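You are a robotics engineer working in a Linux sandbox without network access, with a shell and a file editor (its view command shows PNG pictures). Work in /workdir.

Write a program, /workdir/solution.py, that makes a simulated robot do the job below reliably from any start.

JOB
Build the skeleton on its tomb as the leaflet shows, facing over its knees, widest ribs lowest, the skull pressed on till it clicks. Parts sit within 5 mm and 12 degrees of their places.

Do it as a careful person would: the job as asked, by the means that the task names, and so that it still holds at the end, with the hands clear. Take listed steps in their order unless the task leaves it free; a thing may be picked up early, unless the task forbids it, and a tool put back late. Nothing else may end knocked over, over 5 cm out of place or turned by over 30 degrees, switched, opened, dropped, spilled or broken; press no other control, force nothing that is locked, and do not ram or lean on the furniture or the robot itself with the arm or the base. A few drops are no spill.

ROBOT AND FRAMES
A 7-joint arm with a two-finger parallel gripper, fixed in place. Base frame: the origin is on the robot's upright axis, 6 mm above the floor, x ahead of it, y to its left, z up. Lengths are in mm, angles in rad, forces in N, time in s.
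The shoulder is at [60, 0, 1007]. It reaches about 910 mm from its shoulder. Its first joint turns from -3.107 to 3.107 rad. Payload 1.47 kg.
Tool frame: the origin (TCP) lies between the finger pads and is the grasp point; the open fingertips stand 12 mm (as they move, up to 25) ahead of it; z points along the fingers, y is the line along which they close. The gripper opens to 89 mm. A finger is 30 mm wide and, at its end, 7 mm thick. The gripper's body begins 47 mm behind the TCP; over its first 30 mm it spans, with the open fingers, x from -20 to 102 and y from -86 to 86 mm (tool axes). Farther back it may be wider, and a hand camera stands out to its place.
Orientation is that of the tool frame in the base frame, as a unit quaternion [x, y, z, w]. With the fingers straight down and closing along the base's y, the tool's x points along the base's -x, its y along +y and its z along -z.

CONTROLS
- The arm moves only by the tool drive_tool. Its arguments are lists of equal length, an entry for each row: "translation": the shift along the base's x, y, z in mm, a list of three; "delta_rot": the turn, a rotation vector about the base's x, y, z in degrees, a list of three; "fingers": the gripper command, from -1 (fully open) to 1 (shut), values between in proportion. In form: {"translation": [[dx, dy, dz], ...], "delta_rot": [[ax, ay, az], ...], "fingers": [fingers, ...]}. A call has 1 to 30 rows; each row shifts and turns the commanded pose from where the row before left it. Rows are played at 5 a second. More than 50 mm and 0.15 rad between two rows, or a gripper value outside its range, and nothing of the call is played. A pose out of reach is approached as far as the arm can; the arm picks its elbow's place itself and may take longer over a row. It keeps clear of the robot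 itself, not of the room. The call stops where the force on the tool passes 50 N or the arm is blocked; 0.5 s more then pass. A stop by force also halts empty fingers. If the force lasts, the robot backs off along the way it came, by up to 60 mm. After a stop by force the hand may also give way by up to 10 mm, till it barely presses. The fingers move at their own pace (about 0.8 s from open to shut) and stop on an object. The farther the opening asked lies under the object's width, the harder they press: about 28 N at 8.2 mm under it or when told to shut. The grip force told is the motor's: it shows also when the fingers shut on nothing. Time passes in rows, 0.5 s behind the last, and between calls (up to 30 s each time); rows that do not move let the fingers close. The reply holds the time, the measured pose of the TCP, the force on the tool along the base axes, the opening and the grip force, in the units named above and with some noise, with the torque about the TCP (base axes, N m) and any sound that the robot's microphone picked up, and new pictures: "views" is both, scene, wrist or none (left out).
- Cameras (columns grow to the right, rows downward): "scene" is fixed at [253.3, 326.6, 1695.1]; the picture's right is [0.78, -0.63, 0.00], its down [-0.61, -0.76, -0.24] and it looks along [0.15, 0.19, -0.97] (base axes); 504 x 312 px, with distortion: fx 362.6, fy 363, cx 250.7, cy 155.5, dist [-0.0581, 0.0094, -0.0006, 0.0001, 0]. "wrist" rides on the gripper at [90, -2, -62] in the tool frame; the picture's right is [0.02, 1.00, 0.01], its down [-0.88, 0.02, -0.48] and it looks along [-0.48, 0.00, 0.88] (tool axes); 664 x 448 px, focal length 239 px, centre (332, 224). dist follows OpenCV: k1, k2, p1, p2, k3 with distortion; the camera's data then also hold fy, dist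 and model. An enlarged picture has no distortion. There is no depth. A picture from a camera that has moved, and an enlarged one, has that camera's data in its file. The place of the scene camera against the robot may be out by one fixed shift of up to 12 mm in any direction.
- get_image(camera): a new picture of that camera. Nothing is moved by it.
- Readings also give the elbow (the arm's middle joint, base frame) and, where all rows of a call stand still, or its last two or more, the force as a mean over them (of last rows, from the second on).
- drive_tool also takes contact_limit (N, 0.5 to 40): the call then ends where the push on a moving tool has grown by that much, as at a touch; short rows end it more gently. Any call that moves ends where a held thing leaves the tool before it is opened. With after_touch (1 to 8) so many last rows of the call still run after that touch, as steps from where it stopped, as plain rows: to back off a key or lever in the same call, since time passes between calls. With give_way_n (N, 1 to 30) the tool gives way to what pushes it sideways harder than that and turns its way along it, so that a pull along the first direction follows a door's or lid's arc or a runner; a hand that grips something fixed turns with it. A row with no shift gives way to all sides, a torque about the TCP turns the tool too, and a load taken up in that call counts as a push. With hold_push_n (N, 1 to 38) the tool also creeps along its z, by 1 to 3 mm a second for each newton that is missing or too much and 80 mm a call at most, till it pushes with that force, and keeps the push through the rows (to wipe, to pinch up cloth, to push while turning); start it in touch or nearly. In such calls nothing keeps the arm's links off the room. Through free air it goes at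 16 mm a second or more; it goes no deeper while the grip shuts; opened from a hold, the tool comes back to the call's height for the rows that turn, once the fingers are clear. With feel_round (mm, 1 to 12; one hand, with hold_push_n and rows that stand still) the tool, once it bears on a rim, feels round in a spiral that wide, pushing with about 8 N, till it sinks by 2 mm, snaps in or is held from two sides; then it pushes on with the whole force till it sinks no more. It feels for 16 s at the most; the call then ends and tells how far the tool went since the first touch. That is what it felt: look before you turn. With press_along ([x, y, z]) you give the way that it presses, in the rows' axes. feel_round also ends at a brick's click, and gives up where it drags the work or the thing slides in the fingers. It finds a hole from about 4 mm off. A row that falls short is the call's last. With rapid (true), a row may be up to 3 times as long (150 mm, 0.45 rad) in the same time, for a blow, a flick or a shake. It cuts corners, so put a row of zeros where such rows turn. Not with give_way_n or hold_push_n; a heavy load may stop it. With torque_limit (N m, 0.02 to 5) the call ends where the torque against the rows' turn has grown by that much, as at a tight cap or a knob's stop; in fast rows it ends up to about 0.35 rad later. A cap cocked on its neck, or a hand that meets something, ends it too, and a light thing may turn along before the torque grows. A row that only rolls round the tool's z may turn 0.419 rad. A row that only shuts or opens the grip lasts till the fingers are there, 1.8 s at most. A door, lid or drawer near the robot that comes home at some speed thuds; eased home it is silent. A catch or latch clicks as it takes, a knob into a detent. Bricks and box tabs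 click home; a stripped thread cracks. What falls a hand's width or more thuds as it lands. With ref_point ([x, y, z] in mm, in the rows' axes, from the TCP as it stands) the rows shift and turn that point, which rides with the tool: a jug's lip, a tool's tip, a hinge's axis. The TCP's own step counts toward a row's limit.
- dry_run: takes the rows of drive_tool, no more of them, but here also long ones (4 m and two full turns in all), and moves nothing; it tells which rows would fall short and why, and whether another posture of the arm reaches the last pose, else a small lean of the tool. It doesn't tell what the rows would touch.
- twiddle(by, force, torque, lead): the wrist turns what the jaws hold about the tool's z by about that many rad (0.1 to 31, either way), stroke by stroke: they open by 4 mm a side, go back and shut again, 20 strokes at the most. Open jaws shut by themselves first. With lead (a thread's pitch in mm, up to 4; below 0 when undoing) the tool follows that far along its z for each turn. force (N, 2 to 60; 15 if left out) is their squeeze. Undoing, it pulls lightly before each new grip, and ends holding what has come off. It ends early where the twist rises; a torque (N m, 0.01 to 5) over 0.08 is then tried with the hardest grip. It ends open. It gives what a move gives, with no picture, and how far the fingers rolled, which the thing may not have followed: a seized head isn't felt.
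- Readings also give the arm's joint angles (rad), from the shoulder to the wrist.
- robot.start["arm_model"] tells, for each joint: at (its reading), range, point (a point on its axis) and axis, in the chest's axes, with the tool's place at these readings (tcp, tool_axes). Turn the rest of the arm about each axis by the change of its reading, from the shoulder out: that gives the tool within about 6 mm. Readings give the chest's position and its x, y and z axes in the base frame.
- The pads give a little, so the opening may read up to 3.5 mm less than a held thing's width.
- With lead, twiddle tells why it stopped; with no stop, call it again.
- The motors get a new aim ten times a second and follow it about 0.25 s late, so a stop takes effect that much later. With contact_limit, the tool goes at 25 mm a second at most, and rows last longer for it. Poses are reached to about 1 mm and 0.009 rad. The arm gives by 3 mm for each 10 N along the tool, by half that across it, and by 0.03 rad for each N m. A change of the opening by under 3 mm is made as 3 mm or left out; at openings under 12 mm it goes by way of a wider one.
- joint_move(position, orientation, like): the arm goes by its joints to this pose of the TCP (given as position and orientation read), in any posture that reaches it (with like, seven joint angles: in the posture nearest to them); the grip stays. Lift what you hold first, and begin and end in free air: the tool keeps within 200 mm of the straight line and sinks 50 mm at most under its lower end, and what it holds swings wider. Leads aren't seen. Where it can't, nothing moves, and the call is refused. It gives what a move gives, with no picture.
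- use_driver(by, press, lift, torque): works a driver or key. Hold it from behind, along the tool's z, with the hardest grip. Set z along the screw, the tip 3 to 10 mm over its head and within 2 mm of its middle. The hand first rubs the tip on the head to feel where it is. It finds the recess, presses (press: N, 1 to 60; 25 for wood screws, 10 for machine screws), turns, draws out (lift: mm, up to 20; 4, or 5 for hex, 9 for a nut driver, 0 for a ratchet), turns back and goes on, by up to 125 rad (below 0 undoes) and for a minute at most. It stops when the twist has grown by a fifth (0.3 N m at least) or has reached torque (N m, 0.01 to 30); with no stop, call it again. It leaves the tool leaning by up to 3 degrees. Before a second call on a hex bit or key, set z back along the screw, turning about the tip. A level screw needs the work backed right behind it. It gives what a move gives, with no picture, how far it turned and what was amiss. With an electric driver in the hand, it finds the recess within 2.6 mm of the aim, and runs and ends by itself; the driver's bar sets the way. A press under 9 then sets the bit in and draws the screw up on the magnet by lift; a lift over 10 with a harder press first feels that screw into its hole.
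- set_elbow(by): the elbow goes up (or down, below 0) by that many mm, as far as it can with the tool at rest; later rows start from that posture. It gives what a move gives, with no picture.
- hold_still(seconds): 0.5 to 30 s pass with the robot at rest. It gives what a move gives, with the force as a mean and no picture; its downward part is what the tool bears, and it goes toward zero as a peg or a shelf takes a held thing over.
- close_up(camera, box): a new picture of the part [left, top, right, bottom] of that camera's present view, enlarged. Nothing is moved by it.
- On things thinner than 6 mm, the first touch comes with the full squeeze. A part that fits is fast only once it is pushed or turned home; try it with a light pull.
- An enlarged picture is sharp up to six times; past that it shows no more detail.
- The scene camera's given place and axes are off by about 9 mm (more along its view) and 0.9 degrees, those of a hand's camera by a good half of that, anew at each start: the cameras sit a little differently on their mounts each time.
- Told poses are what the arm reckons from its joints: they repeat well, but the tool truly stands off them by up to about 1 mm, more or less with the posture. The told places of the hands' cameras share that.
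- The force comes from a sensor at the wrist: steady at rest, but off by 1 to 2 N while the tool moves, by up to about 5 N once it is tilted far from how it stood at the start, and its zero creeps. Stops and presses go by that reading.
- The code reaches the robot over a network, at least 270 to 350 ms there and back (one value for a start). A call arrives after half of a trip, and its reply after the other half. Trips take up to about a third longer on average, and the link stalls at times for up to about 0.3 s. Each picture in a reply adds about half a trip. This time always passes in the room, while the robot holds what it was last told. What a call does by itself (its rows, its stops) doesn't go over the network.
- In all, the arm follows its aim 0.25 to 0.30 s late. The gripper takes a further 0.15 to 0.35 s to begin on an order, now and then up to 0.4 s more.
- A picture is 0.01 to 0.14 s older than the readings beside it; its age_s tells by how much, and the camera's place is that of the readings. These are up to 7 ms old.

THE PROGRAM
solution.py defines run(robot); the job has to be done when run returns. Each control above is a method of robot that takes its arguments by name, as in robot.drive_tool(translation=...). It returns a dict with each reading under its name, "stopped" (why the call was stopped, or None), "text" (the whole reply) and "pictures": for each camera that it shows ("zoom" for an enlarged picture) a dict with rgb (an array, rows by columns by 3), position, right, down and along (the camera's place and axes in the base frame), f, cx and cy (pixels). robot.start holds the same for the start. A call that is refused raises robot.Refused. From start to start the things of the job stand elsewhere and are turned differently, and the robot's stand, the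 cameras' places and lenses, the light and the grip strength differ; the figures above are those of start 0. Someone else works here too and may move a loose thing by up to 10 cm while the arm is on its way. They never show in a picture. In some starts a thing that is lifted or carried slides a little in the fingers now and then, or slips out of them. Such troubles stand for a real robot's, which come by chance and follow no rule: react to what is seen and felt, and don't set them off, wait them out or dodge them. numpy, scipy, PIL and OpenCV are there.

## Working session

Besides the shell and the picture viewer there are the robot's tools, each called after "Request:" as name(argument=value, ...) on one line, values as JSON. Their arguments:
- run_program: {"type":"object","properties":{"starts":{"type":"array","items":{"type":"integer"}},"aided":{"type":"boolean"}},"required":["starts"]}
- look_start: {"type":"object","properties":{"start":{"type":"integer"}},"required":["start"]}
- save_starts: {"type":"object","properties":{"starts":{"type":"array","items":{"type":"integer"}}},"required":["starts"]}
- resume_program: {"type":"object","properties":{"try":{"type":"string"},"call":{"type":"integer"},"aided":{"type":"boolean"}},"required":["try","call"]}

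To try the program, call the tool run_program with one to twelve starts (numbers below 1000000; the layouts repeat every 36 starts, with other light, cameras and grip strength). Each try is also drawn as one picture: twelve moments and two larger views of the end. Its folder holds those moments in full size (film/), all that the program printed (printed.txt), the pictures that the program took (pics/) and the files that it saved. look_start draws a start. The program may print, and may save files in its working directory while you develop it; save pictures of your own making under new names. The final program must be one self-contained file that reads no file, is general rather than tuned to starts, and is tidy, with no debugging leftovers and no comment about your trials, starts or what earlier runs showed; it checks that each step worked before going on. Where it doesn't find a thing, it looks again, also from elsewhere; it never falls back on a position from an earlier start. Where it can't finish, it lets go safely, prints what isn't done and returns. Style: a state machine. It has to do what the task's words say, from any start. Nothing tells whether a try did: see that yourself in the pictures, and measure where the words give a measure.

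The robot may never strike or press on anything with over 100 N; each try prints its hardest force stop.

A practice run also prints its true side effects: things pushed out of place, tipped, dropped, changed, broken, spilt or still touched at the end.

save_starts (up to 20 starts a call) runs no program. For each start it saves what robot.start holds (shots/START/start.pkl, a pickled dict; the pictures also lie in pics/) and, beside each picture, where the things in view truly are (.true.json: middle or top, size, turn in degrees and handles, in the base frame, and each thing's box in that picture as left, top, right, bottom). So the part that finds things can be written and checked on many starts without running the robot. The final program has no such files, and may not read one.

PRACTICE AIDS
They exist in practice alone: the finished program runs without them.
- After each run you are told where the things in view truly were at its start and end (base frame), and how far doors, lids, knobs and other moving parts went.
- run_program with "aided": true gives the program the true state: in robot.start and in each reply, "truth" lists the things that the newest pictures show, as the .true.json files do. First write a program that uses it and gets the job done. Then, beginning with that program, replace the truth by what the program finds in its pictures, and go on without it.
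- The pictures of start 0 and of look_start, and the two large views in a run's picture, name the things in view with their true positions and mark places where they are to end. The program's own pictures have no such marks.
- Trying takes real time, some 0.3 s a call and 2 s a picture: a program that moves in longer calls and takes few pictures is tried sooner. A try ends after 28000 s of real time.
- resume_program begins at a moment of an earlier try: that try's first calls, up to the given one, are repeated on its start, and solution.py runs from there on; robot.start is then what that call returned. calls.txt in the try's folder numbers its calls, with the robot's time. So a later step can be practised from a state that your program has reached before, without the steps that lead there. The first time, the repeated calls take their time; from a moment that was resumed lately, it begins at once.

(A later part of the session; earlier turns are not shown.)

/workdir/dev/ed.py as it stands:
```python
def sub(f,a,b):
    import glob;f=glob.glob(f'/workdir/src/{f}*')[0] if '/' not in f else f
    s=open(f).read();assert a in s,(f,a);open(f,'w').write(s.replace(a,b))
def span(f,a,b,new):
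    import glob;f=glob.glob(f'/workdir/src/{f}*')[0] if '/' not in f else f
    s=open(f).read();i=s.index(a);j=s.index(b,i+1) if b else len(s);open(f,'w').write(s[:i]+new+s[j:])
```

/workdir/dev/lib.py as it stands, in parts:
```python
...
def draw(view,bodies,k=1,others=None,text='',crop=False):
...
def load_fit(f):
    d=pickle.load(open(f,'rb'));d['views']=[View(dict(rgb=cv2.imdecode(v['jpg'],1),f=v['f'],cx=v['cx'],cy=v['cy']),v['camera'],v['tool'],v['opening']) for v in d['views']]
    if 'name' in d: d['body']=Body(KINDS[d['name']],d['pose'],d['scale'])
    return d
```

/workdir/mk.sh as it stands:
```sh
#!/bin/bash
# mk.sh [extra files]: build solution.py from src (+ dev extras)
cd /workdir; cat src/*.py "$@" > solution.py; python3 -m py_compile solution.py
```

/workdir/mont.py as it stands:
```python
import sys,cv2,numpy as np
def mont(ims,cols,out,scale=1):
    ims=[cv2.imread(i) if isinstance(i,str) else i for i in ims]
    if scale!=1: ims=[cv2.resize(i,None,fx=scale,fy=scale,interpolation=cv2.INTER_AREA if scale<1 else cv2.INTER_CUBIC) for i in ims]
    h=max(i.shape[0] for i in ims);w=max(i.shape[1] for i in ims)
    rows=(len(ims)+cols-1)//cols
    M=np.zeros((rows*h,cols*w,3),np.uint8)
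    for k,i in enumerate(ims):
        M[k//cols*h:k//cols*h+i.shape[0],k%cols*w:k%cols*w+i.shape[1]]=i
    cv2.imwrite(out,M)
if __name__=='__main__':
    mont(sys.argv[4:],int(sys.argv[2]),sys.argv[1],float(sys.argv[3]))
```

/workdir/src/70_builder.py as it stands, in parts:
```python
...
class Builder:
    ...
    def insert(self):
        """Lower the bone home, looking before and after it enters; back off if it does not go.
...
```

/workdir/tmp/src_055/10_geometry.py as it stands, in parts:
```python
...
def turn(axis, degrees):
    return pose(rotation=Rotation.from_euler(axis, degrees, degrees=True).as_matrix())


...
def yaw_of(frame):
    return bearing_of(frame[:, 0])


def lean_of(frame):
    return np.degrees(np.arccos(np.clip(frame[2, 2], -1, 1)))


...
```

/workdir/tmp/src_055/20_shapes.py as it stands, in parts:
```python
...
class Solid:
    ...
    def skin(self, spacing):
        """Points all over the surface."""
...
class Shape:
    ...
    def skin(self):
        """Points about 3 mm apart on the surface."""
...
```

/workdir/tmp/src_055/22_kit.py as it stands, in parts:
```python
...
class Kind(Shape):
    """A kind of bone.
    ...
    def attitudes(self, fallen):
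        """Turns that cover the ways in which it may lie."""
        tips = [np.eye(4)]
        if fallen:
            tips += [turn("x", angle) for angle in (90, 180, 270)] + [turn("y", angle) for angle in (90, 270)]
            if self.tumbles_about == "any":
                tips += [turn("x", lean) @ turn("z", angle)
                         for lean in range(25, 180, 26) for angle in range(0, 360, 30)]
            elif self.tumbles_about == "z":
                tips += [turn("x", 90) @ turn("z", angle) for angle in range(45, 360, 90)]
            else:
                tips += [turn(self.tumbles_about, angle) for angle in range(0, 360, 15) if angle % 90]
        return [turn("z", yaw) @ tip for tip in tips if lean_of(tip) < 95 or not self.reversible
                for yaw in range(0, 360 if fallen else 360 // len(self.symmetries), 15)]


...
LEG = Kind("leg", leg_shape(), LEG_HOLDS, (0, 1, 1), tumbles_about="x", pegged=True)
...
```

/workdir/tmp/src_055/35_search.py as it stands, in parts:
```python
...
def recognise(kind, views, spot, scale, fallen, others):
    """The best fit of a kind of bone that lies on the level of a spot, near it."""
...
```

```bash
cd /workdir && sed -n 120,142p runs/055_start174/log.txt | cut -c1-200; sed -n 284,335p runs/055_start174/log.txt | cut -c1-200; sed -n 478,492p runs/055_start174/log.txt | cut -c1-200
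```

```text
   fit#59 see_place leg 0.98 d [ 0.2  0.2 -3.7] r [ 0.2 -4.9  4.9] 
[262s c142] CHOOSE step 2
   cpu 6.9
   plan pelvis w 56.8 mid [ 0.   0.  13.1] lean 30/30 sw 0.7/0.0 aside 21 to 2 cost 4.29 x [0.  0.9 0.5]
[262s c142] APPROACH step 2
     travel [328. 499. 898.] -> [397. 310. 822.] lean 30 (0.7,) want [ 0.12  0.67  0.7   1.7  -0.25  1.42 -2.7 ] got [ 0.17  0.65  0.64  1.71 -0.21  1.41 -2.73] c145
   fit#60 measure_loose pelvis 0.91 d [-0.9  0.1  0.1] r [ 0.   0.  -0.1] 
[281s c146] GRIP step 2
   drive True err [0.1 1.1 0.6] F [ 0.8 -0.  -0.2] op 67.5
   drive True err [0.3 1.1 0.9] F [ 0.6 -0.6  1.6] op 59.1
[290s c149] CARRY step 2
     travel [373. 298. 794.] -> [345. 468. 969.] lean 30 (0.0,) want [ 1.22  0.27  0.    1.76 -0.56  1.21  1.85] got [ 1.23  0.28 -0.01  1.75 -0.56  1.21  1.85] c157
[310s c157] AIM step 2
   fit#61 fitted pelvis 0.82 d [1.2 1.3 0.1] r [0.3 2.2 0.8] 
   fit#62 fitted pelvis 0.82 d [ 1.6  1.4 -0.5] r [0.2 1.6 0.7] 
   fit#63 measure_box tomb 0.93 d [-0.4  0.1  0. ] r [ 0.   0.  -0.2] 
[310s c159] INSERT step 2
   fit#64 fitted pelvis 0.77 d [ 0.4  0.  -0.3] r [-0.1 -0.2 -0. ] 
   fit#65 fitted pelvis 0.76 d [ 0.5  0.1 -0.5] r [-0.1 -0.3 -0.1] 
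   fit#66 fitted pelvis 0.76 d [ 0.4 -1.7 -0.4] r [ 3.  -0.3 -0.2] 
   fit#67 fitted pelvis 0.76 d [ 0.9 -0.3 -0.2] r [ 1.7 -0.3  0.9] 
   fit#68 fitted pelvis 0.77 d [ 0.4  0.  -0.4] r [-3.5 -0.3 -1.1] 
   fit#69 fitted pelvis 0.76 d [ 0.2 -0.6 -0.1] r [ 2.1 -0.3 -0.7] 
   drive False err [ 0.6 -0.1 26.1] F [ 1.1  0.1 -0.3] op 59.1
   cpu 6.0
[340s c169] AIM step 2
   fit#207 fitted pelvis 0.85 d [ 0.5 -0.   0. ] r [ 0.   1.4 -0.1] 
   fit#208 fitted pelvis 0.85 d [ 0.6  0.  -0. ] r [ 0.   1.4 -0.1] 
   fit#209 measure_box tomb 0.97 d [0.  0.1 0. ] r [0.  0.  0.1] 
[340s c171] INSERT step 2
   fit#210 fitted pelvis 0.84 d [ 0.  0. -0.] r [-0.1 -0.  -0.1] 
   fit#211 fitted pelvis 0.84 d [ 0.  0. -0.] r [-0.1 -0.1 -0.1] 
   drive True err [ 0.7 -0.2 -0.4] F [ 3.  -0.9  0.6] op 59.1
   fit#212 fitted pelvis 0.80 d [ 0.3 -0.   0.1] r [0.  1.  0.1] 
   fit#213 fitted pelvis 0.80 d [ 0.3 -0.   0.1] r [0.  1.1 0.1] 
   KEY c178 stopped in row 22 : the force on the tool changed by as much as was asked; the commanded pose now lies on the row's line, as far along as the tool got
   drive False err [ 0.5 -0.  27. ] F [ 1.7 -1.  -0.2] op 59.1
   KEY c179 stopped in row 3 : the force on the tool changed by as much as was asked; the commanded pose now lies on the row's line, as far along as the tool got
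   drive False err [ 0.5 -0.1 26.7] F [-0.1  0.5 -1.9] op 59.1
[365s c181] AIM step 2
   fit#214 fitted pelvis 0.85 d [ 0.2  0.  -0. ] r [ 0.   0.4 -0. ] 
   fit#215 fitted pelvis 0.85 d [ 0.2 -0.  -0. ] r [ 0.   0.4 -0. ] 
   fit#216 measure_box tomb 0.96 d [-0.  -0.1  0. ] r [0. 0. 0.] 
[365s c183] INSERT step 2
   fit#217 fitted pelvis 0.84 d [ 0.  0. -0.] r [-0.  -0.1 -0.1] 
   fit#218 fitted pelvis 0.84 d [ 0.  0. -0.] r [ 0.  -0.1 -0. ] 
   KEY c188 stopped in row 7 : the force on the tool changed by as much as was asked; the commanded pose now lies on the row's line, as far along as the tool got
   drive False err [ 0.6 -0.4  6.9] F [ 1.4 -0.6 -0.3] op 59.1
   KEY c189 stopped in row 5 : the force on the tool changed by as much as was asked; the commanded pose now lies on the row's line, as far along as the tool got
   drive False err [ 0.4 -0.1  7.2] F [ 1.2 -0.8  0. ] op 59.1
[380s c191] AIM step 2
   fit#219 fitted pelvis 0.84 d [0. 0. 0.] r [-0.1  0.2  0. ] 
   fit#220 fitted pelvis 0.84 d [0.  0.  0.1] r [-0.1  0.2  0. ] 
   fit#221 measure_box tomb 0.94 d [0.1 0.1 0. ] r [ 0.   0.  -0.1] 
[380s c193] INSERT step 2
   fit#222 fitted pelvis 0.84 d [-0. -0. -0.] r [ 0.1 -0.  -0. ] 
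   fit#223 fitted pelvis 0.84 d [-0. -0. -0.] r [ 0.1 -0.  -0. ] 
   KEY c198 stopped in row 6 : the force on the tool changed by as much as was asked; the commanded pose now lies on the row's line, as far along as the tool got
   drive False err [0.1 0.4 9.3] F [1.  0.5 0.1] op 59.1
[392s c200] AIM step 2
   fit#224 fitted pelvis 0.83 d [-0.  0.  0.] r [-0.1  0.  -0. ] 
   fit#225 fitted pelvis 0.83 d [-0.  0.  0.] r [-0.1  0.  -0. ] 
   fit#226 measure_box tomb 0.96 d [-0.1 -0.1  0. ] r [0.  0.  0.1] 
[392s c202] INSERT step 2
   fit#227 fitted pelvis 0.84 d [ 0.  0. -0.] r [ 0. -0.  0.] 
   fit#228 fitted pelvis 0.84 d [ 0.   0.  -0.1] r [ 0. -0.  0.] 
   drive True err [ 1.2 -0.1 -0.3] F [ 3.4  2.3 -0.4] op 59.1
   fit#229 fitted pelvis 0.79 d [ 0.1 -0.1  0.1] r [0.  0.6 0.1] 
   fit#230 fitted pelvis 0.79 d [ 0.1 -0.1  0.1] r [0.  0.6 0.1] 
   fit#231 fitted pelvis 0.79 d [ 0.  -1.8  0.2] r [ 3.1  0.6 -0.1] 
   fit#232 fitted pelvis 0.79 d [ 0.5 -0.4  0.4] r [1.8 0.6 1. ] 
   fit#233 fitted pelvis 0.79 d [ 0.  -0.1  0.1] r [-3.4  0.6 -0.9] 
   fit#234 fitted pelvis 0.79 d [-0.2 -0.7  0.4] r [ 2.3  0.6 -0.6] 
   fit#235 fitted pelvis 0.79 d [0.6 0.6 0.2] r [-1.3  0.6 -0.9] 
   fit#236 fitted pelvis 0.79 d [ 0.5  1.4 -0.4] r [-3.7  0.6 -4.4] 
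[424s c214] INSERT step 2
   fit#373 fitted pelvis 0.84 d [-0.  -0.1 -0. ] r [ 0.2 -0.1  0.2] 
   fit#374 fitted pelvis 0.84 d [-0.  -0.1 -0. ] r [ 0.2 -0.1  0.2] 
   drive True err [0.3 0.  0.1] F [ 0.6  0.3 -0.1] op 59.1
   fit#375 fitted pelvis 0.83 d [0.1 0.  0.1] r [-0.   0.8  0.1] 
   fit#376 fitted pelvis 0.83 d [0.1 0.  0.2] r [0.  0.9 0.1] 
   KEY c221 stopped in row 21 : the force on the tool changed by as much as was asked; the commanded pose now lies on the row's line, as far along as the tool got
   drive False err [ 0.1  0.2 31.8] F [ 0.1 -0.6  0.5] op 59.1
   KEY c222 stopped in row 3 : the force on the tool changed by as much as was asked; the commanded pose now lies on the row's line, as far along as the tool got
   drive False err [ 0.1  0.3 31.7] F [ 0.5 -0.1 -0.1] op 59.1
  !! Setback('the pelvis does not go home')
[447s c224] RECOVER step 2
   drive True err [-0.2 -0.2 -1.1] F [ 0.5  0.1 -0.3] op 59.1
     travel [347. 468. 988.] -> [ 51. 613. 817.] lean 10 () want [ 1.61  0.56  0.    1.77 -0.14  0.67  0.62] got [ 1.57  0.56  0.04  1.77 -0.18  0.67  0.64] c236
   KEY c237 stopped in row 15 : the force on the tool changed by as much as was asked; the commanded pose now lies on the row's line, as far along as the tool got
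```

```bash
cd /workdir && cat > dev/q19.py <<'E'
from lib import *
ims=[]
_att=Kind.attitudes
def att(self,fallen):
    out=_att(self,fallen)
    if fallen and self is LEG:
        out+=[turn('z',yaw)@turn('y',a) for a in (20,-20,40,-40) for yaw in range(0,360,15)]
    return out
Kind.attitudes=att
for n in map(int,sys.argv[1:]):
    d=load_fit(f'/workdir/runs/055_start169/f{n:03d}.pkl');out=[];t=time.time()
    for h in (0,):
        out.append(recognise(LEG,d['views'],np.array([507.1,558.3,736.9+h]),d['scale'],True,d['others']))
    b=max(out,key=lambda b:b.score);print(n,[round(float(o.score),2) for o in out],b.position,round(yaw_of(b.pose)),round(lean_of(b.pose)),b.skin()[:,2].min()-736.9,round(time.time()-t))
    ims.append(np.hstack([cv2.resize(draw(v,[b],others=d['others']),(500,337)) for v in d['views']]))
cv2.imwrite('/workdir/tmp/hook.jpg',np.vstack(ims))
E
cd dev && python3 q19.py 31 80 104; grep -n "spot\|!!\|NUDGE\|plan" ../runs/055_start169/log.txt | head -70 | cut -c1-170
```

```text
31 [0.65] [537.94 520.65 819.32] -177 25 -5.29383379306887 6
80 [0.23] [553.62 522.06 812.11] -159 18 -7.341170208130052 6
104 [0.2] [526.28 562.73 827.05] 96 71 -1.2525273048825056 6
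25:   spot [287.1 350.3 736.9] skull 0.85 [288.2 354.9 736.8] yaw 4 lean 0
26:   spot [535.1 262.3 736.9] pelvis 0.90 [535.1 261.8 737. ] yaw 84 lean 0
28:   spot [231.1 790.3 736.9] narrow rib ring 0.30 [224.6 783.3 736.9] yaw 114 lean 0
30:   spot [491.1 390.3 736.9] narrow rib ring 0.88 [489.4 392.4 737. ] yaw 37 lean 0
32:   spot [435.1 314.3 736.9] middle rib ring 0.90 [436.4 313.6 737. ] yaw -119 lean 0
34:   spot [223.1 426.3 736.9] vertebra 0.86 [223.7 425.3 736.9] yaw 72 lean 0
36:   spot [431.1 406.3 736.9] vertebra 0.89 [433.2 407.5 736.9] yaw 72 lean 0
37:   spot [347.1 454.3 736.9] wide rib ring 0.92 [345.5 452.2 737.1] yaw -117 lean 0
39:   spot [647.1 418.3 736.9] shoulder bone 0.98 [647.  419.1 737.1] yaw 123 lean 0
42:   plan leg w 11.5 mid [-5.   0.  20.7] lean 3/0 sw 0.0/0.0 aside 15 to 1 cost 3.28 x [-0.  1.  0.]
62:  !! Setback('the leg is no longer in the fingers')
126:   spot [507.1 558.3 736.9] leg 0.23 [528.4 564.9 809.3] yaw 121 lean 99
130:   spot [671.1 298.3 736.9] leg 0.15 [760.8 284.6 755.1] yaw 44 lean 166
134:   spot [591.1 586.3 736.9] leg 0.12 [649.6 547.  827.6] yaw 80 lean 71
137:   spot [623.1 262.3 736.9] leg 0.13 [616.1 232.1 780.4] yaw 42 lean 14
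141:   spot [711.1 330.3 736.9] leg 0.16 [660.3 275.  796.2] yaw -141 lean 100
145:   spot [547.1 526.3 807.2] leg 0.33 [528.7 566.9 805. ] yaw -45 lean 71
149:   spot [535.1 554.3 807.2] leg 0.45 [530.  523.5 827.7] yaw 66 lean 100
153:   spot [271.1 474.3 807.2] leg 0.00 [251.6 542.9 869.9] yaw -20 lean 0
156:   plan leg w 11.5 mid [-5.   0.  18.6] lean 8/5 sw 0.0/0.0 aside 15 to 0 cost 3.47 x [-0.   1.   0.1]
197:  !! Setback('no leg is found')
242:   spot [651.1 502.3 736.9] leg 0.04 [691.9 504.1 799.6] yaw 30 lean 0
246:   spot [455.1 566.3 736.9] leg 0.23 [481.3 533.2 767.5] yaw -56 lean 166
250:   spot [707.1 442.3 736.9] leg 0.17 [682.3 497.9 799.5] yaw 38 lean 0
254:   spot [551.1 198.3 736.9] leg 0.13 [626.6 147.2 793.9] yaw 38 lean 104
258:   spot [751.1 362.3 736.9] leg 0.12 [725.9 412.4 742.7] yaw 123 lean 57
262:   spot [471.1 518.3 807.2] leg 0.41 [530.8 522.5 825.7] yaw 85 lean 94
266:   spot [539.1 534.3 807.2] leg 0.42 [537.8 526.5 833.8] yaw 1 lean 159
270:   spot [527.1 562.3 807.2] leg 0.46 [529.8 523.7 827.4] yaw 70 lean 99
273:  !! Setback('no leg is found')
320:   spot [291.1 350.3 736.9] skull 0.88 [288.2 355.1 736.8] yaw 4 lean 0
323:   spot [535.1 266.3 736.9] pelvis 0.85 [535.3 261.9 737. ] yaw 84 lean 0
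327:   spot [491.1 386.3 736.9] narrow rib ring 0.92 [489.5 392.5 736.9] yaw 36 lean 0
331:   spot [435.1 314.3 736.9] middle rib ring 0.82 [436.5 313.8 736.9] yaw -119 lean 0
335:   spot [431.1 410.3 736.9] vertebra 0.87 [433.3 407.6 736.8] yaw 72 lean 0
338:   spot [643.1 422.3 736.9] shoulder bone 0.94 [647.1 419.1 737.2] yaw 123 lean 0
342:   spot [223.1 426.3 736.9] vertebra 0.84 [223.7 425.  737.1] yaw -18 lean 0
346:   spot [347.1 454.3 736.9] wide rib ring 0.88 [345.6 452.3 737. ] yaw -117 lean 0
349:   spot [559.1 254.3 736.9] leg 0.08 [584.2 153.8 799.4] yaw -144 lean 0
353:   spot [507.1 558.3 736.9] leg 0.37 [495.2 540.9 825.5] yaw 124 lean 29
357:   spot [235.1 786.3 736.9] leg 0.21 [203.8 818.9 750.9] yaw -153 lean 175
361:   spot [659.1 290.3 736.9] leg 0.07 [702.2 330.8 787.6] yaw -139 lean 123
365:   spot [635.1 270.3 736.9] leg 0.10 [693.6 309.8 813.2] yaw -129 lean 90
369:   spot [547.1 566.3 736.9] leg 0.32 [536.  568.8 799.6] yaw 22 lean 0
372:   spot [595.1 574.3 736.9] leg 0.13 [627.4 548.  833.2] yaw 87 lean 46
376:   spot [611.1 250.3 736.9] leg 0.13 [671.6 187.9 788.1] yaw 40 lean 101
380:   spot [451.1 566.3 736.9] leg 0.27 [496.9 549.2 838.3] yaw 119 lean 43
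384:   spot [535.1 186.3 736.9] leg 0.11 [613.7 140.  791.1] yaw 38 lean 106
388:   spot [587.1 230.3 736.9] leg 0.12 [658.6 168.8 788.3] yaw 42 lean 108
392:   spot [543.1 454.3 807.2] leg 0.27 [521.6 516.3 822.3] yaw -66 lean 136
396:   spot [543.1 530.3 807.2] leg 0.41 [528.7 567.2 804.9] yaw -41 lean 69
400:   spot [531.1 558.3 807.2] leg 0.30 [537.3 525.6 833.4] yaw 2 lean 165
404:   spot [455.1 538.3 807.2] leg 0.42 [530.6 522.8 825.6] yaw 85 lean 93
408:   spot [267.1 474.3 807.2] leg 0.09 [171.5 458.8 813.8] yaw -124 lean 91
457:   spot [235.1 786.3 736.9] leg 0.15 [257.2 730.  799.6] yaw -147 lean 0
461:   spot [503.1 558.3 736.9] leg 0.66 [537.7 519.2 821.1] yaw -174 lean 26
465:   plan leg w 11.8 mid [-12.    0.   20.5] lean 9/35 sw 0.0/0.0 aside 0 to None cost 5.87 x [-0.  -0.8  0.6]
606:  !! Setback('the leg has slid too far in the fingers')
655:   spot [163.1 554.3 736.9] leg 0.93 [151.8 553.3 745. ] yaw 30 lean 91
658:   plan leg w 10.0 mid [ 0.  0. 19.] lean 1/1 sw 0.0/0.0 aside 50 to None cost 15.74 x [ 0. -0.  1.]
676:   plan leg w 10.0 mid [-12.    0.   19.4] lean 41/50 sw 0.0/0.0 aside 15 to None cost 14.91 x [ 0.6  0.  -0.8]
688:  !! Setback('the bone has slipped out')
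732:   spot [131.1 586.3 736.9] leg 0.91 [123.2 581.8 744.8] yaw 38 lean 91
735:   plan leg w 10.0 mid [12.   0.  19.9] lean 36/55 sw 0.0/0.0 aside 50 to None cost 8.54 x [-0.6 -0.   0.8]
759:   plan leg w 11.5 mid [-5.   0.  18.6] lean 8/5 sw 0.0/0.0 aside 15 to 1 cost 1.69 x [-0.   1.   0.1]
801:   plan pelvis w 20.7 mid [-5.   0.  17.1] lean 40/40 sw 0.0/1.1 aside 44 to 2 cost 2.90 x [-0.8  0.   0.6]
826:   plan vertebra w 20.3 mid [ 0.   0.  17.3] lean 0/0 sw 0.0/0.0 aside 15 to 3 cost 2.92 x [-1.  -0.3  0. ]
850:   plan vertebra w 20.6 mid [ 0.   0.  18.7] lean 5/5 sw 0.0/0.0 aside 15 to 4 cost 2.60 x [ 0.5 -0.9  0.1]
874:   plan wide rib ring w 57.9 mid [-9.   0.  16.6] lean 40/40 sw 0.0/0.0 aside 50 to 5 cost 3.22 x [ 0.  -0.8  0.6]
898:   plan middle rib ring w 47.9 mid [ 0.   0.  16.5] lean 5/5 sw 0.0/0.0 aside 16 to 6 cost 2.07 x [0.  1.  0.1]
```

```bash
cd /workdir && python3 - <<'E'
import sys;sys.path.insert(0,'dev')
from ed import *
sub('22','''for angle in range(0, 360, 15) if angle % 90]
''','''for angle in range(0, 360, 15) if angle % 90]
            if self.pegged:  # it may stand propped against a box
                tips += [turn("y" if self.tumbles_about == "x" else "x", angle) for angle in (20, -20, 40, -40)]
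''')
E
awk 'length>120' src/*.py; ./mk.sh dev/dbg.py
```

```text
(no output)
```

Request:
run_program(starts=[177,174,169,180,181,182])

```text
start 177: the program ran to its end; ended at 1365 s after 736 calls; force stops 0; side effects: bones pelvis on the floor; picture: runs/056_start177/film.png
truly, at the start (base frame, mm): stone tomb middle [470.0, 407.0, 839.0], turned 149.0 degrees; pelvis middle [453.0, 277.0, 759.0], turned 30.0 degrees; vertebra middle [273.0, 534.0, 755.0], turned -23.0 degrees; vertebra middle [510.0, 177.0, 755.0], turned -123.0 degrees; wide rib ring middle [509.0, 528.0, 756.0], turned -84.0 degrees; middle rib ring middle [584.0, 332.0, 756.0], turned -103.0 degrees; narrow rib ring middle [620.0, 267.0, 756.0], turned 136.0 degrees; shoulder bone middle [713.0, 369.0, 756.0], turned 78.0 degrees; skeleton leg middle [354.0, 565.0, 794.0], turned -29.0 degrees; skeleton arm middle [410.0, 623.0, 845.0], turned -29.0 degrees; skeleton leg middle [396.0, 542.0, 794.0], turned -29.0 degrees; skeleton arm middle [431.0, 661.0, 845.0], turned -29.0 degrees; skull middle [585.0, 472.0, 772.0], turned -54.0 degrees
truly, at the end (base frame, mm): stone tomb middle [470.0, 407.0, 839.0], turned 149.0 degrees; pelvis middle [947.0, -701.0, 20.0], turned -136.0 degrees; vertebra middle [273.0, 534.0, 755.0], turned -23.0 degrees; vertebra middle [510.0, 177.0, 755.0], turned -123.0 degrees; wide rib ring middle [509.0, 528.0, 756.0], turned -84.0 degrees; middle rib ring middle [584.0, 332.0, 756.0], turned -103.0 degrees; narrow rib ring middle [620.0, 267.0, 756.0], turned 136.0 degrees; shoulder bone middle [713.0, 369.0, 756.0], turned 78.0 degrees; skeleton leg middle [512.0, 437.0, 794.0], turned 149.0 degrees; skeleton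 arm middle [410.0, 623.0, 845.0], turned -30.0 degrees; skeleton leg middle [476.0, 458.0, 794.0], turned 149.0 degrees; skeleton arm middle [432.0, 661.0, 845.0], turned -30.0 degrees; skull middle [585.0, 472.0, 772.0], turned -54.0 degrees; limb holder middle [413.0, 621.0, 784.0], turned -30.0 degrees; pumpkin knob middle [356.0, 711.0, 763.0], turned 121.0 degrees; battery candle middle [312.0, 765.0, 782.0], turned 152.0 degrees
CARRY: the bone has slipped out
CHOOSE: no pelvis is found
CHOOSE: no pelvis is found
CHOOSE: no pelvis is found
CHOOSE: no pelvis is found
Not done: pelvis, vertebra, vertebra, wide rib ring, middle rib ring, narrow rib ring, shoulder bone, skull, arm, arm, the skull's click

start 174: the program ran to its end; ended at 913 s after 432 calls; force stops 0; side effects: none; picture: runs/056_start174/film.png
truly, at the start (base frame, mm): stone tomb middle [358.0, 464.0, 837.0], turned -113.0 degrees; pelvis middle [367.0, 294.0, 756.0], turned -63.0 degrees; vertebra middle [482.0, 513.0, 751.0], turned 158.0 degrees; vertebra middle [137.0, 544.0, 751.0], turned -126.0 degrees; wide rib ring middle [277.0, 345.0, 753.0], turned 118.0 degrees; middle rib ring middle [421.0, 393.0, 753.0], turned 120.0 degrees; narrow rib ring middle [454.0, 450.0, 753.0], turned -123.0 degrees; shoulder bone middle [527.0, 430.0, 752.0], turned -122.0 degrees; skeleton leg middle [215.0, 566.0, 791.0], turned -29.0 degrees; skeleton arm middle [271.0, 626.0, 843.0], turned -29.0 degrees; skeleton leg middle [258.0, 543.0, 791.0], turned -29.0 degrees; skeleton arm middle [292.0, 665.0, 843.0], turned -29.0 degrees; skull middle [154.0, 450.0, 769.0], turned 95.0 degrees
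truly, at the end (base frame, mm): stone tomb middle [358.0, 464.0, 837.0], turned -112.0 degrees; pelvis middle [371.0, 459.0, 827.0], turned 70.0 degrees; vertebra middle [371.0, 459.0, 843.0], turned 67.0 degrees; vertebra middle [371.0, 459.0, 854.0], turned 158.0 degrees; wide rib ring middle [358.0, 464.0, 867.0], turned -113.0 degrees; middle rib ring middle [359.0, 463.0, 881.0], turned -113.0 degrees; narrow rib ring middle [361.0, 463.0, 896.0], turned -112.0 degrees; shoulder bone middle [371.0, 458.0, 909.0], turned -113.0 degrees; skeleton leg middle [322.0, 502.0, 791.0], turned -112.0 degrees; skeleton arm middle [394.0, 511.0, 942.0], turned 67.0 degrees; skeleton leg middle [305.0, 463.0, 791.0], turned -112.0 degrees; skeleton arm middle [349.0, 406.0, 942.0], turned -113.0 degrees; skull middle [369.0, 459.0, 941.0], turned -113.0 degrees; skeleton leaflet middle [524.0, 727.0, 889.0], turned -40.0 degrees
All bones are on the tomb and the skull has clicked.

start 169: the program ran to its end; ended at 997 s after 516 calls; force stops 0; side effects: none; picture: runs/056_start169/film.png
truly, at the start (base frame, mm): stone tomb middle [505.0, 499.0, 826.0], turned -159.0 degrees; pelvis middle [535.0, 262.0, 746.0], turned 84.0 degrees; vertebra middle [433.0, 408.0, 742.0], turned 162.0 degrees; vertebra middle [224.0, 425.0, 742.0], turned -108.0 degrees; wide rib ring middle [333.0, 459.0, 743.0], turned -117.0 degrees; middle rib ring middle [425.0, 320.0, 743.0], turned -119.0 degrees; narrow rib ring middle [496.0, 383.0, 743.0], turned 37.0 degrees; shoulder bone middle [647.0, 419.0, 743.0], turned -57.0 degrees; skeleton leg middle [220.0, 547.0, 781.0], turned -69.0 degrees; skeleton arm middle [300.0, 557.0, 833.0], turned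 -69.0 degrees; skeleton leg middle [238.0, 502.0, 781.0], turned -69.0 degrees; skeleton arm middle [341.0, 573.0, 833.0], turned -69.0 degrees; skull middle [288.0, 352.0, 760.0], turned 4.0 degrees; limb holder middle [301.0, 553.0, 772.0], turned -69.0 degrees
truly, at the end (base frame, mm): stone tomb middle [505.0, 499.0, 826.0], turned -159.0 degrees; pelvis middle [510.0, 486.0, 817.0], turned -160.0 degrees; vertebra middle [511.0, 485.0, 843.0], turned -69.0 degrees; vertebra middle [510.0, 485.0, 832.0], turned 112.0 degrees; wide rib ring middle [505.0, 499.0, 856.0], turned -159.0 degrees; middle rib ring middle [506.0, 497.0, 870.0], turned -159.0 degrees; narrow rib ring middle [506.0, 496.0, 884.0], turned -159.0 degrees; shoulder bone middle [510.0, 485.0, 898.0], turned 20.0 degrees; skeleton leg middle [469.0, 536.0, 781.0], turned -159.0 degrees; skeleton arm middle [563.0, 505.0, 930.0], turned 20.0 degrees; skeleton leg middle [508.0, 550.0, 781.0], turned -159.0 degrees; skeleton arm middle [457.0, 466.0, 930.0], turned -160.0 degrees; skull middle [509.0, 488.0, 929.0], turned -160.0 degrees; skeleton leaflet middle [680.0, 628.0, 868.0], turned -56.0 degrees
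All bones are on the tomb and the skull has clicked.

start 180: the program ran to its end; ended at 991 s after 496 calls; force stops 0; side effects: none; picture: runs/056_start180/film.png
truly, at the start (base frame, mm): stone tomb middle [404.0, 500.0, 820.0], turned -55.0 degrees; pelvis middle [270.0, 467.0, 743.0], turned -118.0 degrees; vertebra middle [485.0, 615.0, 739.0], turned -90.0 degrees; vertebra middle [305.0, 521.0, 739.0], turned -53.0 degrees; wide rib ring middle [216.0, 669.0, 740.0], turned -150.0 degrees; middle rib ring middle [442.0, 313.0, 740.0], turned -125.0 degrees; narrow rib ring middle [564.0, 457.0, 740.0], turned 90.0 degrees; shoulder bone middle [506.0, 586.0, 740.0], turned 27.0 degrees; skeleton leg middle [248.0, 603.0, 777.0], turned -46.0 degrees; skeleton arm middle [315.0, 641.0, 826.0], turned -46.0 degrees; skeleton leg middle [280.0, 569.0, 777.0], turned -46.0 degrees; skeleton arm middle [346.0, 670.0, 826.0], turned -46.0 degrees; skull middle [337.0, 389.0, 756.0], turned 44.0 degrees; limb holder middle [317.0, 638.0, 767.0], turned -46.0 degrees
truly, at the end (base frame, mm): stone tomb middle [405.0, 500.0, 820.0], turned -55.0 degrees; pelvis middle [416.0, 508.0, 811.0], turned -55.0 degrees; vertebra middle [415.0, 508.0, 836.0], turned -145.0 degrees; vertebra middle [416.0, 508.0, 826.0], turned -143.0 degrees; wide rib ring middle [404.0, 500.0, 848.0], turned -55.0 degrees; middle rib ring middle [405.0, 501.0, 862.0], turned -55.0 degrees; narrow rib ring middle [407.0, 501.0, 875.0], turned -55.0 degrees; shoulder bone middle [415.0, 508.0, 888.0], turned -55.0 degrees; skeleton leg middle [355.0, 490.0, 777.0], turned -55.0 degrees; skeleton arm middle [384.0, 552.0, 919.0], turned 125.0 degrees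; skeleton leg middle [379.0, 457.0, 777.0], turned -55.0 degrees; skeleton arm middle [446.0, 464.0, 919.0], turned -55.0 degrees; skull middle [413.0, 506.0, 918.0], turned -55.0 degrees; skeleton leaflet middle [588.0, 772.0, 868.0], turned -30.0 degrees; limb holder middle [317.0, 637.0, 767.0], turned -46.0 degrees
APPROACH: the vertebra is no longer as it was
All bones are on the tomb and the skull has clicked.

start 181: the program ran to its end; ended at 1472 s after 729 calls; force stops 0; side effects: none; picture: runs/056_start181/film.png
truly, at the start (base frame, mm): stone tomb middle [257.0, 416.0, 831.0], turned -26.0 degrees; pelvis middle [435.0, 271.0, 746.0], turned 153.0 degrees; vertebra middle [447.0, 565.0, 741.0], turned -20.0 degrees; vertebra middle [235.0, 349.0, 741.0], turned 122.0 degrees; wide rib ring middle [539.0, 483.0, 743.0], turned -63.0 degrees; middle rib ring middle [471.0, 403.0, 743.0], turned 92.0 degrees; narrow rib ring middle [331.0, 322.0, 743.0], turned -84.0 degrees; shoulder bone middle [354.0, 515.0, 742.0], turned 61.0 degrees; skeleton leg middle [148.0, 626.0, 783.0], turned -46.0 degrees; skeleton arm middle [223.0, 668.0, 838.0], turned -46.0 degrees; skeleton leg middle [184.0, 589.0, 783.0], turned -46.0 degrees; skeleton arm middle [258.0, 701.0, 838.0], turned -46.0 degrees; skull middle [303.0, 544.0, 760.0], turned -134.0 degrees; limb holder middle [226.0, 665.0, 773.0], turned -46.0 degrees
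truly, at the end (base frame, mm): stone tomb middle [259.0, 417.0, 831.0], turned -24.0 degrees; pelvis middle [265.0, 430.0, 821.0], turned -24.0 degrees; vertebra middle [264.0, 431.0, 838.0], turned 66.0 degrees; wide rib ring middle [259.0, 417.0, 863.0], turned -24.0 degrees; middle rib ring middle [259.0, 418.0, 878.0], turned -24.0 degrees; narrow rib ring middle [260.0, 420.0, 893.0], turned -24.0 degrees; shoulder bone middle [265.0, 431.0, 908.0], turned -24.0 degrees; skeleton leg middle [217.0, 379.0, 783.0], turned -24.0 degrees; skeleton arm middle [320.0, 406.0, 943.0], turned -24.0 degrees; skeleton leg middle [258.0, 361.0, 783.0], turned -24.0 degrees; skeleton arm middle [209.0, 455.0, 943.0], turned 156.0 degrees; skull middle [263.0, 428.0, 941.0], turned -24.0 degrees; limb holder middle [227.0, 665.0, 773.0], turned -46.0 degrees; pumpkin knob middle [134.0, 716.0, 750.0], turned -172.0 degrees
APPROACH: the vertebra is no longer as it was
APPROACH: the vertebra is no longer as it was
APPROACH: the vertebra is no longer as it was
CARRY: the hand was stopped on its way
RECOVER: the hand was stopped on its way
RECOVER: the hand was stopped on its way
RECOVER: the hand was stopped on its way
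RECOVER: the hand was stopped on its way
All bones are on the tomb and the skull has clicked.

start 182: the program ran to its end; ended at 1000 s after 523 calls; force stops 0; side effects: none; picture: runs/056_start182/film.png
truly, at the start (base frame, mm): stone tomb middle [643.0, 305.0, 822.0], turned 115.0 degrees; pelvis middle [322.0, 293.0, 740.0], turned -85.0 degrees; vertebra middle [378.0, 208.0, 736.0], turned -139.0 degrees; vertebra middle [484.0, 290.0, 736.0], turned 13.0 degrees; wide rib ring middle [481.0, 104.0, 737.0], turned -108.0 degrees; middle rib ring middle [553.0, 173.0, 737.0], turned 52.0 degrees; narrow rib ring middle [423.0, 180.0, 737.0], turned 141.0 degrees; shoulder bone middle [706.0, 233.0, 737.0], turned -156.0 degrees; skeleton leg middle [307.0, 410.0, 776.0], turned -31.0 degrees; skeleton arm middle [365.0, 468.0, 829.0], turned -31.0 degrees; skeleton leg middle [349.0, 385.0, 776.0], turned -31.0 degrees; skeleton arm middle [388.0, 507.0, 829.0], turned -31.0 degrees; skull middle [411.0, 334.0, 754.0], turned -155.0 degrees; limb holder middle [368.0, 466.0, 766.0], turned -31.0 degrees; pumpkin knob middle [337.0, 606.0, 745.0], turned 147.0 degrees
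truly, at the end (base frame, mm): stone tomb middle [643.0, 305.0, 822.0], turned 115.0 degrees; pelvis middle [630.0, 299.0, 813.0], turned -65.0 degrees; vertebra middle [630.0, 299.0, 829.0], turned 26.0 degrees; wide rib ring middle [643.0, 305.0, 853.0], turned 115.0 degrees; middle rib ring middle [642.0, 305.0, 867.0], turned 115.0 degrees; narrow rib ring middle [641.0, 304.0, 882.0], turned 115.0 degrees; shoulder bone middle [629.0, 299.0, 896.0], turned -65.0 degrees; skeleton leg middle [678.0, 345.0, 776.0], turned 115.0 degrees; skeleton arm middle [605.0, 352.0, 929.0], turned 115.0 degrees; skeleton leg middle [697.0, 306.0, 776.0], turned 115.0 degrees; skeleton arm middle [654.0, 247.0, 929.0], turned -65.0 degrees; skull middle [633.0, 300.0, 927.0], turned 115.0 degrees; skeleton leaflet middle [708.0, 526.0, 860.0], turned -52.0 degrees; limb holder middle [368.0, 466.0, 766.0], turned -31.0 degrees; pumpkin knob middle [337.0, 606.0, 745.0], turned 147.0 degrees; lantern roof middle [441.0, 753.0, 762.0], turned -62.0 degrees
All bones are on the tomb and the skull has clicked.
```

```bash
cd /workdir && n=$(grep -n "CHOOSE step 2" runs/056_start177/log.txt | head -1 | cut -d: -f1); sed -n "$n,+28p" runs/056_start177/log.txt | cut -c1-260; echo ------; n=$(grep -n "CHOOSE step 2" runs/055_start177/log.txt | head -1 | cut -d: -f1); sed -n "$n,+24p" runs/055_start177/log.txt | cut -c1-260
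```

```text
[261s c143] CHOOSE step 2
   cpu 5.2
   plan pelvis w 20.6 mid [-9.   0.  20.1] lean 35/35 sw 1.1/0.0 aside 39 to 2 cost 4.62 x [-0.8  0.   0.6]
[261s c143] APPROACH step 2
     travel [512. 436. 901.] -> [484. 295. 831.] lean 35 (1.1,) want [ 0.02  1.16  1.1   1.15 -0.71  1.9  -2.64] got [ 0.07  1.09  0.96  1.16 -0.59  1.85 -2.7 ] c147
   fit#58 measure_loose pelvis 0.92 d [0.9 0.  0.1] r [0.  0.  0.1] 
[281s c148] GRIP step 2
   drive True err [0.  0.6 0.2] F [ 0.2 -0.1  0.1] op 31.4
   drive True err [0.  0.6 0.1] F [ 0.2 -0.1  0.2] op 21.1
[289s c151] CARRY step 2
   STOP stopped in row 13: the held thing left the tool; the commanded pose is now the measured one
   KEY c153 heard : thud, thud
   KEY c153 stopped in row 13 : the held thing left the tool; the commanded pose is now the measured one
   drive False err [ 1.  -0.3  0.9] F [ 0.1 -0.3  0. ] op 0.0
     travel [458. 279. 806.] -> [425. 416. 976.] lean 35 (0.0,) want [ 1.08  0.27  0.    1.76 -0.66  1.22  1.87] got [ 0.24  0.61  0.75  1.45 -0.56  1.74 -1.23] c153
  !! Setback('the bone has slipped out')
[295s c153] RECOVER step 2
   KEY c154 heard : thud, thud
   drive True err [-0.1  0.  -0.1] F [ 0.1 -0.2  0. ] op 0.0
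   drive True err [-0.1  0.  -0.1] F [ 0.1 -0.3  0. ] op 30.0
[302s c156] SURVEY step 2
     travel [456. 325. 966.] -> [ 423.  426. 1042.] lean 30 () want [ 0.86 -0.08  0.    2.12 -0.    0.58  0.  ] got [ 0.72 -0.08  0.14  2.11  0.02  0.58 -0.01] c160
     travel [ 423.  426. 1042.] -> [ 543.  241. 1042.] lean 30 () want [ 0.46 -0.14  0.    2.19 -0.    0.57  0.  ] got [ 0.5  -0.14 -0.04  2.18 -0.01  0.58  0.01] c164
     travel [ 543.  241. 1042.] -> [ 389.  227. 1042.] lean 10 () want [ 0.7  -0.28  0.    2.13 -0.18  1.29  1.54] got [ 0.66 -0.28  0.04  2.13 -0.17  1.28  1.54] c168
     travel [ 390.  227. 1042.] -> [ 315.  333. 1042.] lean 0 () want [ 0.92 -0.2   0.    2.04 -0.    1.3   2.09] got [ 0.88 -0.2   0.03  2.04  0.01  1.3   2.08] c172
     travel [ 315.  333. 1042.] -> [ 309.  313. 1042.] lean 30 () want [ 0.9  -0.65  0.    2.6  -0.    0.67  0.  ] got [ 0.88 -0.65  0.01  2.6   0.02  0.67 -0.01] c176
     travel [ 309.  313. 1042.] -> [ 209.  540. 1042.] lean 30 () want [ 1.3  -0.08  0.    2.12 -0.    0.58  0.  ] got [ 1.27 -0.08  0.03  2.12 -0.    0.58  0.  ] c180
     travel [ 209.  540. 1042.] -> [ 200.  396. 1042.] lean 10 () want [ 1.14 -0.19  0.    2.04  0.18  1.32 -1.71] got [ 1.16 -0.19 -0.02  2.04  0.18  1.32 -1.71] c184
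     travel [ 200.  396. 1042.] -> [ 397.  396. 1042.] lean 20 () want [ 0.72  0.27  0.    1.49  0.31  1.55 -2.09] got [ 0.71  0.27  0.02  1.49  0.3   1.55 -2.09] c188
------
[266s c140] CHOOSE step 2
   cpu 5.5
   plan pelvis w 21.4 mid [ 0.   0.  19.3] lean 30/30 sw 1.5/0.0 aside 38 to 2 cost 3.59 x [0.9 0.  0.5]
[266s c140] APPROACH step 2
     travel [512. 435. 900.] -> [421. 259. 828.] lean 30 (1.5,) want [-1.    0.62  1.5   2.57 -1.72  0.51  1.37] got [-1.66 -0.21  2.05  2.46 -1.78 -0.23  1.79] c145
   fit#60 measure_loose pelvis 0.92 d [ 0.3 -0.   0.1] r [0. 0. 0.] 
[282s c146] GRIP step 2
   drive True err [0.2 0.8 0.5] F [0.2 0.1 0. ] op 32.0
   drive True err [0.1 0.8 0.5] F [0.  0.1 0.1] op 21.4
[290s c149] CARRY step 2
   KEY c186 out of reach, approached as far as the arm can : row 9 (row 9: joint 6, 7 at its end (1 is at the shoulder); short by 18.0 mm and 0.0 rad)
   drive False err [-25.2 -91.3  25.9] F [ 0.3  0.  -0.3] op 21.1
     travel [445. 274. 801.] -> [423. 419. 971.] lean 30 (0.0,) want [ 1.05  0.27  0.    1.75 -0.57  1.19  1.82] got [-1.41 -1.55  0.94  1.9  -1.66 -1.66  3.06] c186
  !! Setback('the hand was stopped on its way')
[360s c186] RECOVER step 2
   drive True err [ 0.   0.  -0.2] F [ 0.2  0.1 -0.3] op 21.1
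   KEY c193 out of reach, approached as far as the arm can : row 1 (row 1: joint 6, 7 at its end (1 is at the shoulder); short by 22.0 mm and 0.0 rad)
   drive False err [ 32.6 -52.8 116. ] F [ 0.   0.2 -0.3] op 21.1
     travel [ 397.  326. 1017.] -> [320. 448. 826.] lean 10 () want [ 1.06  0.27  0.    2.2  -0.1   0.51  0.38] got [-1.42 -1.5   0.93  1.85 -1.7  -1.66  3.06] c193
  !! Setback('the hand was stopped on its way')
[374s c193] RECOVER step 2
   drive True err [0.  0.1 0. ] F [ 0.   0.2 -0.2] op 21.1
   KEY c200 out of reach, approached as far as the arm can : row 1 (row 1: joint 6, 7 at its end (1 is at the shoulder); short by 22.0 mm and 0.0 rad)
   drive False err [ 31.6 -52.5 137.2] F [ 0.4  0.1 -0.2] op 21.1
     travel [ 398.  325. 1038.] -> [320. 448. 826.] lean 10 () want [ 1.06  0.27  0.    2.2  -0.1   0.51  0.38] got [-1.42 -1.44  0.92  1.81 -1.74 -1.66  3.06] c200
```

```bash
cd /workdir && n=$(grep -n "stopped on its way" runs/056_start181/log.txt | head -1 | cut -d: -f1); sed -n "$((n-16)),+62p" runs/056_start181/log.txt | cut -c1-260
```

```text
   spot [233.8 351.4 735.5] vertebra 0.86 [235.6 349.3 735.6] yaw 32 lean 0
   cpu 4.7
[503s c258] CHOOSE step 0
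   cpu 22.9
   plan vertebra w 22.1 mid [-5.   0.  20.6] lean 25/25 sw 0.0/0.0 aside 21 to None cost 8.65 x [0.6 0.6 0.4]
[503s c258] APPROACH step 0
     travel [ -50.  413. 1053.] -> [229. 323. 816.] lean 25 (0.0,) want [ 1.26 -0.15  0.    2.84  1.18  0.04 -1.25] got [ 1.72 -0.19 -0.51  2.9   0.84 -0.04 -0.99] c261
   fit#14 measure_loose vertebra 0.95 d [-0.  -0.4  0.1] r [0. 0. 0.] 
[536s c262] GRIP step 0
   drive True err [0.  1.1 0.6] F [-0.8  0.4  0.3] op 32.8
   drive True err [0.  1.  0.6] F [-1.   0.6  0.2] op 22.4
[544s c265] CARRY step 0
   TIGHT route [-2.9, 22.5, 22.5] True
   KEY c266 stopped in row 6 : the force on the tool changed by as much as was asked; the commanded pose now lies on the row's line, as far along as the tool got
   drive False err [ -42.3  -84.1 -227.9] F [-1.6 -0.8  0.7] op 22.4
     travel [235. 346. 787.] -> [ -5. 609. 779.] lean 25 (0.0,) want [ 1.81  0.87  0.    1.32 -0.42  1.19  2.25] got [ 2.97 -0.55 -1.63  2.57  1.66 -0.49 -1.92] c266
  !! Setback('the hand was stopped on its way')
[547s c266] RECOVER step 0
   drive True err [ 0.3 -0.4 -0.2] F [-1.9 -2.1  0.3] op 22.4
   KEY c277 out of reach, approached as far as the arm can : row 7 (row 7: the arm would meet the robot's body; short by 11.0 mm and 0.052 rad)
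   drive False err [-48.2  13.  -56.5] F [-1.6  0.9  0.2] op 22.4
     travel [236. 350. 821.] -> [ 19. 606. 808.] lean 10 () want [ 1.66  0.56  0.    1.79 -0.17  0.66  0.77] got [-0.27 -0.61  0.99  2.73  2.97  0.06 -2.56] c277
  !! Setback('the hand was stopped on its way')
[572s c277] RECOVER step 0
   drive True err [-0.1  0.2 -0.1] F [-1.5  0.9  0.2] op 22.4
   KEY c284 out of reach, approached as far as the arm can : row 4 (row 4: the arm would meet the robot's body; short by 7.0 mm and 0.0 rad)
   drive False err [ 5.2 -4.5 48.1] F [-1.4  0.6 -0.2] op 22.4
     travel [402. 167. 931.] -> [ 19. 606. 808.] lean 10 () want [ 1.66  0.56  0.    1.79 -0.17  0.66  0.77] got [-0.16 -0.7   1.03  2.66  3.08 -0.11 -2.53] c284
  !! Setback('the hand was stopped on its way')
[585s c284] RECOVER step 0
   drive True err [ 0.2 -0.4 -0.2] F [-1.4  0.6 -0.1] op 22.4
   KEY c291 out of reach, approached as far as the arm can : row 1 (row 1: the arm would meet the robot's body; short by 9.0 mm and 0.0 rad)
   drive False err [ 36.  -41.2  69.2] F [-2.   0.9  0.2] op 22.4
     travel [367. 206. 952.] -> [ 19. 606. 808.] lean 10 () want [ 1.66  0.56  0.    1.79 -0.17  0.66  0.77] got [-0.09 -0.7   0.97  2.62  3.04 -0.18 -2.51] c291
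  !! Setback('the hand was stopped on its way')
[598s c291] RECOVER step 0
   drive True err [ 0.1 -0.1 -0.2] F [-1.8  0.9  0.1] op 22.4
   STOP stopped in row 8: the arm was blocked (arm near the robot's body); the commanded pose is now the measured one
   KEY c298 stops so far : 1
   KEY c298 stopped in row 8 : the arm was blocked (arm near the robot's body); the commanded pose is now the measured one
   drive False err [-0.2 -0.2 43.2] F [-1.9  0.2  0.6] op 22.4
     travel [363. 210. 974.] -> [ 19. 606. 808.] lean 10 () want [ 1.66  0.56  0.    1.79 -0.17  0.66  0.77] got [ 0.76 -0.24  0.79  2.91  1.69 -0.74 -0.73] c298
  !! Setback('the hand was stopped on its way')
[613s c298] RECOVER step 0
   KEY c299 stops so far : 1
   drive True err [ 0.   0.2 -0.1] F [-1.6  0.3  0.2] op 22.4
   KEY c300 stops so far : 1
   KEY c301 stops so far : 1
   KEY c302 stops so far : 1
   KEY c303 stops so far : 1
   KEY c304 stops so far : 1
   KEY c305 stops so far : 1
   KEY c306 stops so far : 1
   KEY c307 stops so far : 1
   KEY c308 stops so far : 1
   KEY c309 stops so far : 1
   KEY c310 stops so far : 1
   KEY c311 stops so far : 1
     travel [305. 225. 947.] -> [ 19. 606. 808.] lean 10 () want [ 1.66  0.56  0.    1.79 -0.17  0.66  0.77] got [ 1.65  0.56  0.02  1.79 -0.18  0.66  0.78] c311
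   KEY c312 stops so far : 1
   KEY c312 stopped in row 16 : the force on the tool changed by as much as was asked; the commanded pose now lies on the row's line, as far along as the tool got
   drive False err [-0.   0.1 20.8] F [-1.3  0.3  0.5] op 22.4
   KEY c313 stops so far : 1
```

```bash
cd /workdir && grep -n "plan \|measure_loose\|!!\|vertebra 0" runs/056_start181/log.txt | head -24 | cut -c1-200; sed -n 264,279p runs/056_start181/calls.txt | cut -c1-220
```

```text
30:   spot [445.8 563.4 735.5] vertebra 0.86 [448.9 564.5 735.5] yaw 70 lean 0
35:   spot [233.8 347.4 735.5] vertebra 0.87 [235.7 349.  735.5] yaw 32 lean 0
43:   plan vertebra w 21.7 mid [ 5.   0.  21.4] lean 5/5 sw 1.1/0.0 aside 16 to None cost 4.52 x [1.  0.3 0.1]
46:   fit#8 measure_loose vertebra 0.00 d [0. 0. 0.] r [0. 0. 0.] 
47:  !! Setback('the vertebra is no longer as it was')
64:   spot [233.8 347.4 735.5] vertebra 0.88 [235.8 349.1 735.9] yaw 32 lean 0
68:   plan vertebra w 21.7 mid [ 5.   0.  21.4] lean 5/5 sw 1.1/0.0 aside 16 to None cost 6.46 x [1.  0.3 0.1]
71:   fit#10 measure_loose vertebra 0.00 d [0. 0. 0.] r [0. 0. 0.] 
72:  !! Setback('the vertebra is no longer as it was')
89:   spot [233.8 347.4 735.5] vertebra 0.85 [235.6 349.2 735.6] yaw 32 lean 0
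93:   plan vertebra w 21.7 mid [ 9.   0.  18.7] lean 5/5 sw 1.1/0.0 aside 16 to None cost 8.09 x [1.  0.3 0.1]
96:   fit#12 measure_loose vertebra 0.00 d [0. 0. 0.] r [0. 0. 0.] 
97:  !! Setback('the vertebra is no longer as it was')
114:   spot [233.8 351.4 735.5] vertebra 0.86 [235.6 349.3 735.6] yaw 32 lean 0
118:   plan vertebra w 22.1 mid [-5.   0.  20.6] lean 25/25 sw 0.0/0.0 aside 21 to None cost 8.65 x [0.6 0.6 0.4]
121:   fit#14 measure_loose vertebra 0.95 d [-0.  -0.4  0.1] r [0. 0. 0.] 
130:  !! Setback('the hand was stopped on its way')
136:  !! Setback('the hand was stopped on its way')
142:  !! Setback('the hand was stopped on its way')
148:  !! Setback('the hand was stopped on its way')
156:  !! Setback('the hand was stopped on its way')
229:   spot [ 21.8 603.4 735.5] vertebra 0.59 [ 19.9 605.  735.9] yaw 14 lean 0
233:   plan leg w 12.2 mid [ 0.   0.  18.4] lean 9/5 sw 0.0/0.0 aside 15 to 0 cost 3.86 x [0.  1.  0.1]
239:   fit#16 measure_loose leg 0.88 d [-0.3  0.   0. ] r [-0.4  0.8  0.2] 
264 542.3 s drive_tool
265 544.0 s drive_tool
266 547.0 s drive_tool
267 548.7 s drive_tool
268 550.4 s drive_tool
269 552.3 s drive_tool
270 554.2 s drive_tool
271 556.0 s drive_tool
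272 557.9 s drive_tool
273 560.8 s drive_tool
274 564.2 s drive_tool
275 565.9 s joint_move
276 569.5 s joint_move
277 571.8 s drive_tool
278 573.5 s drive_tool
279 575.2 s drive_tool
```

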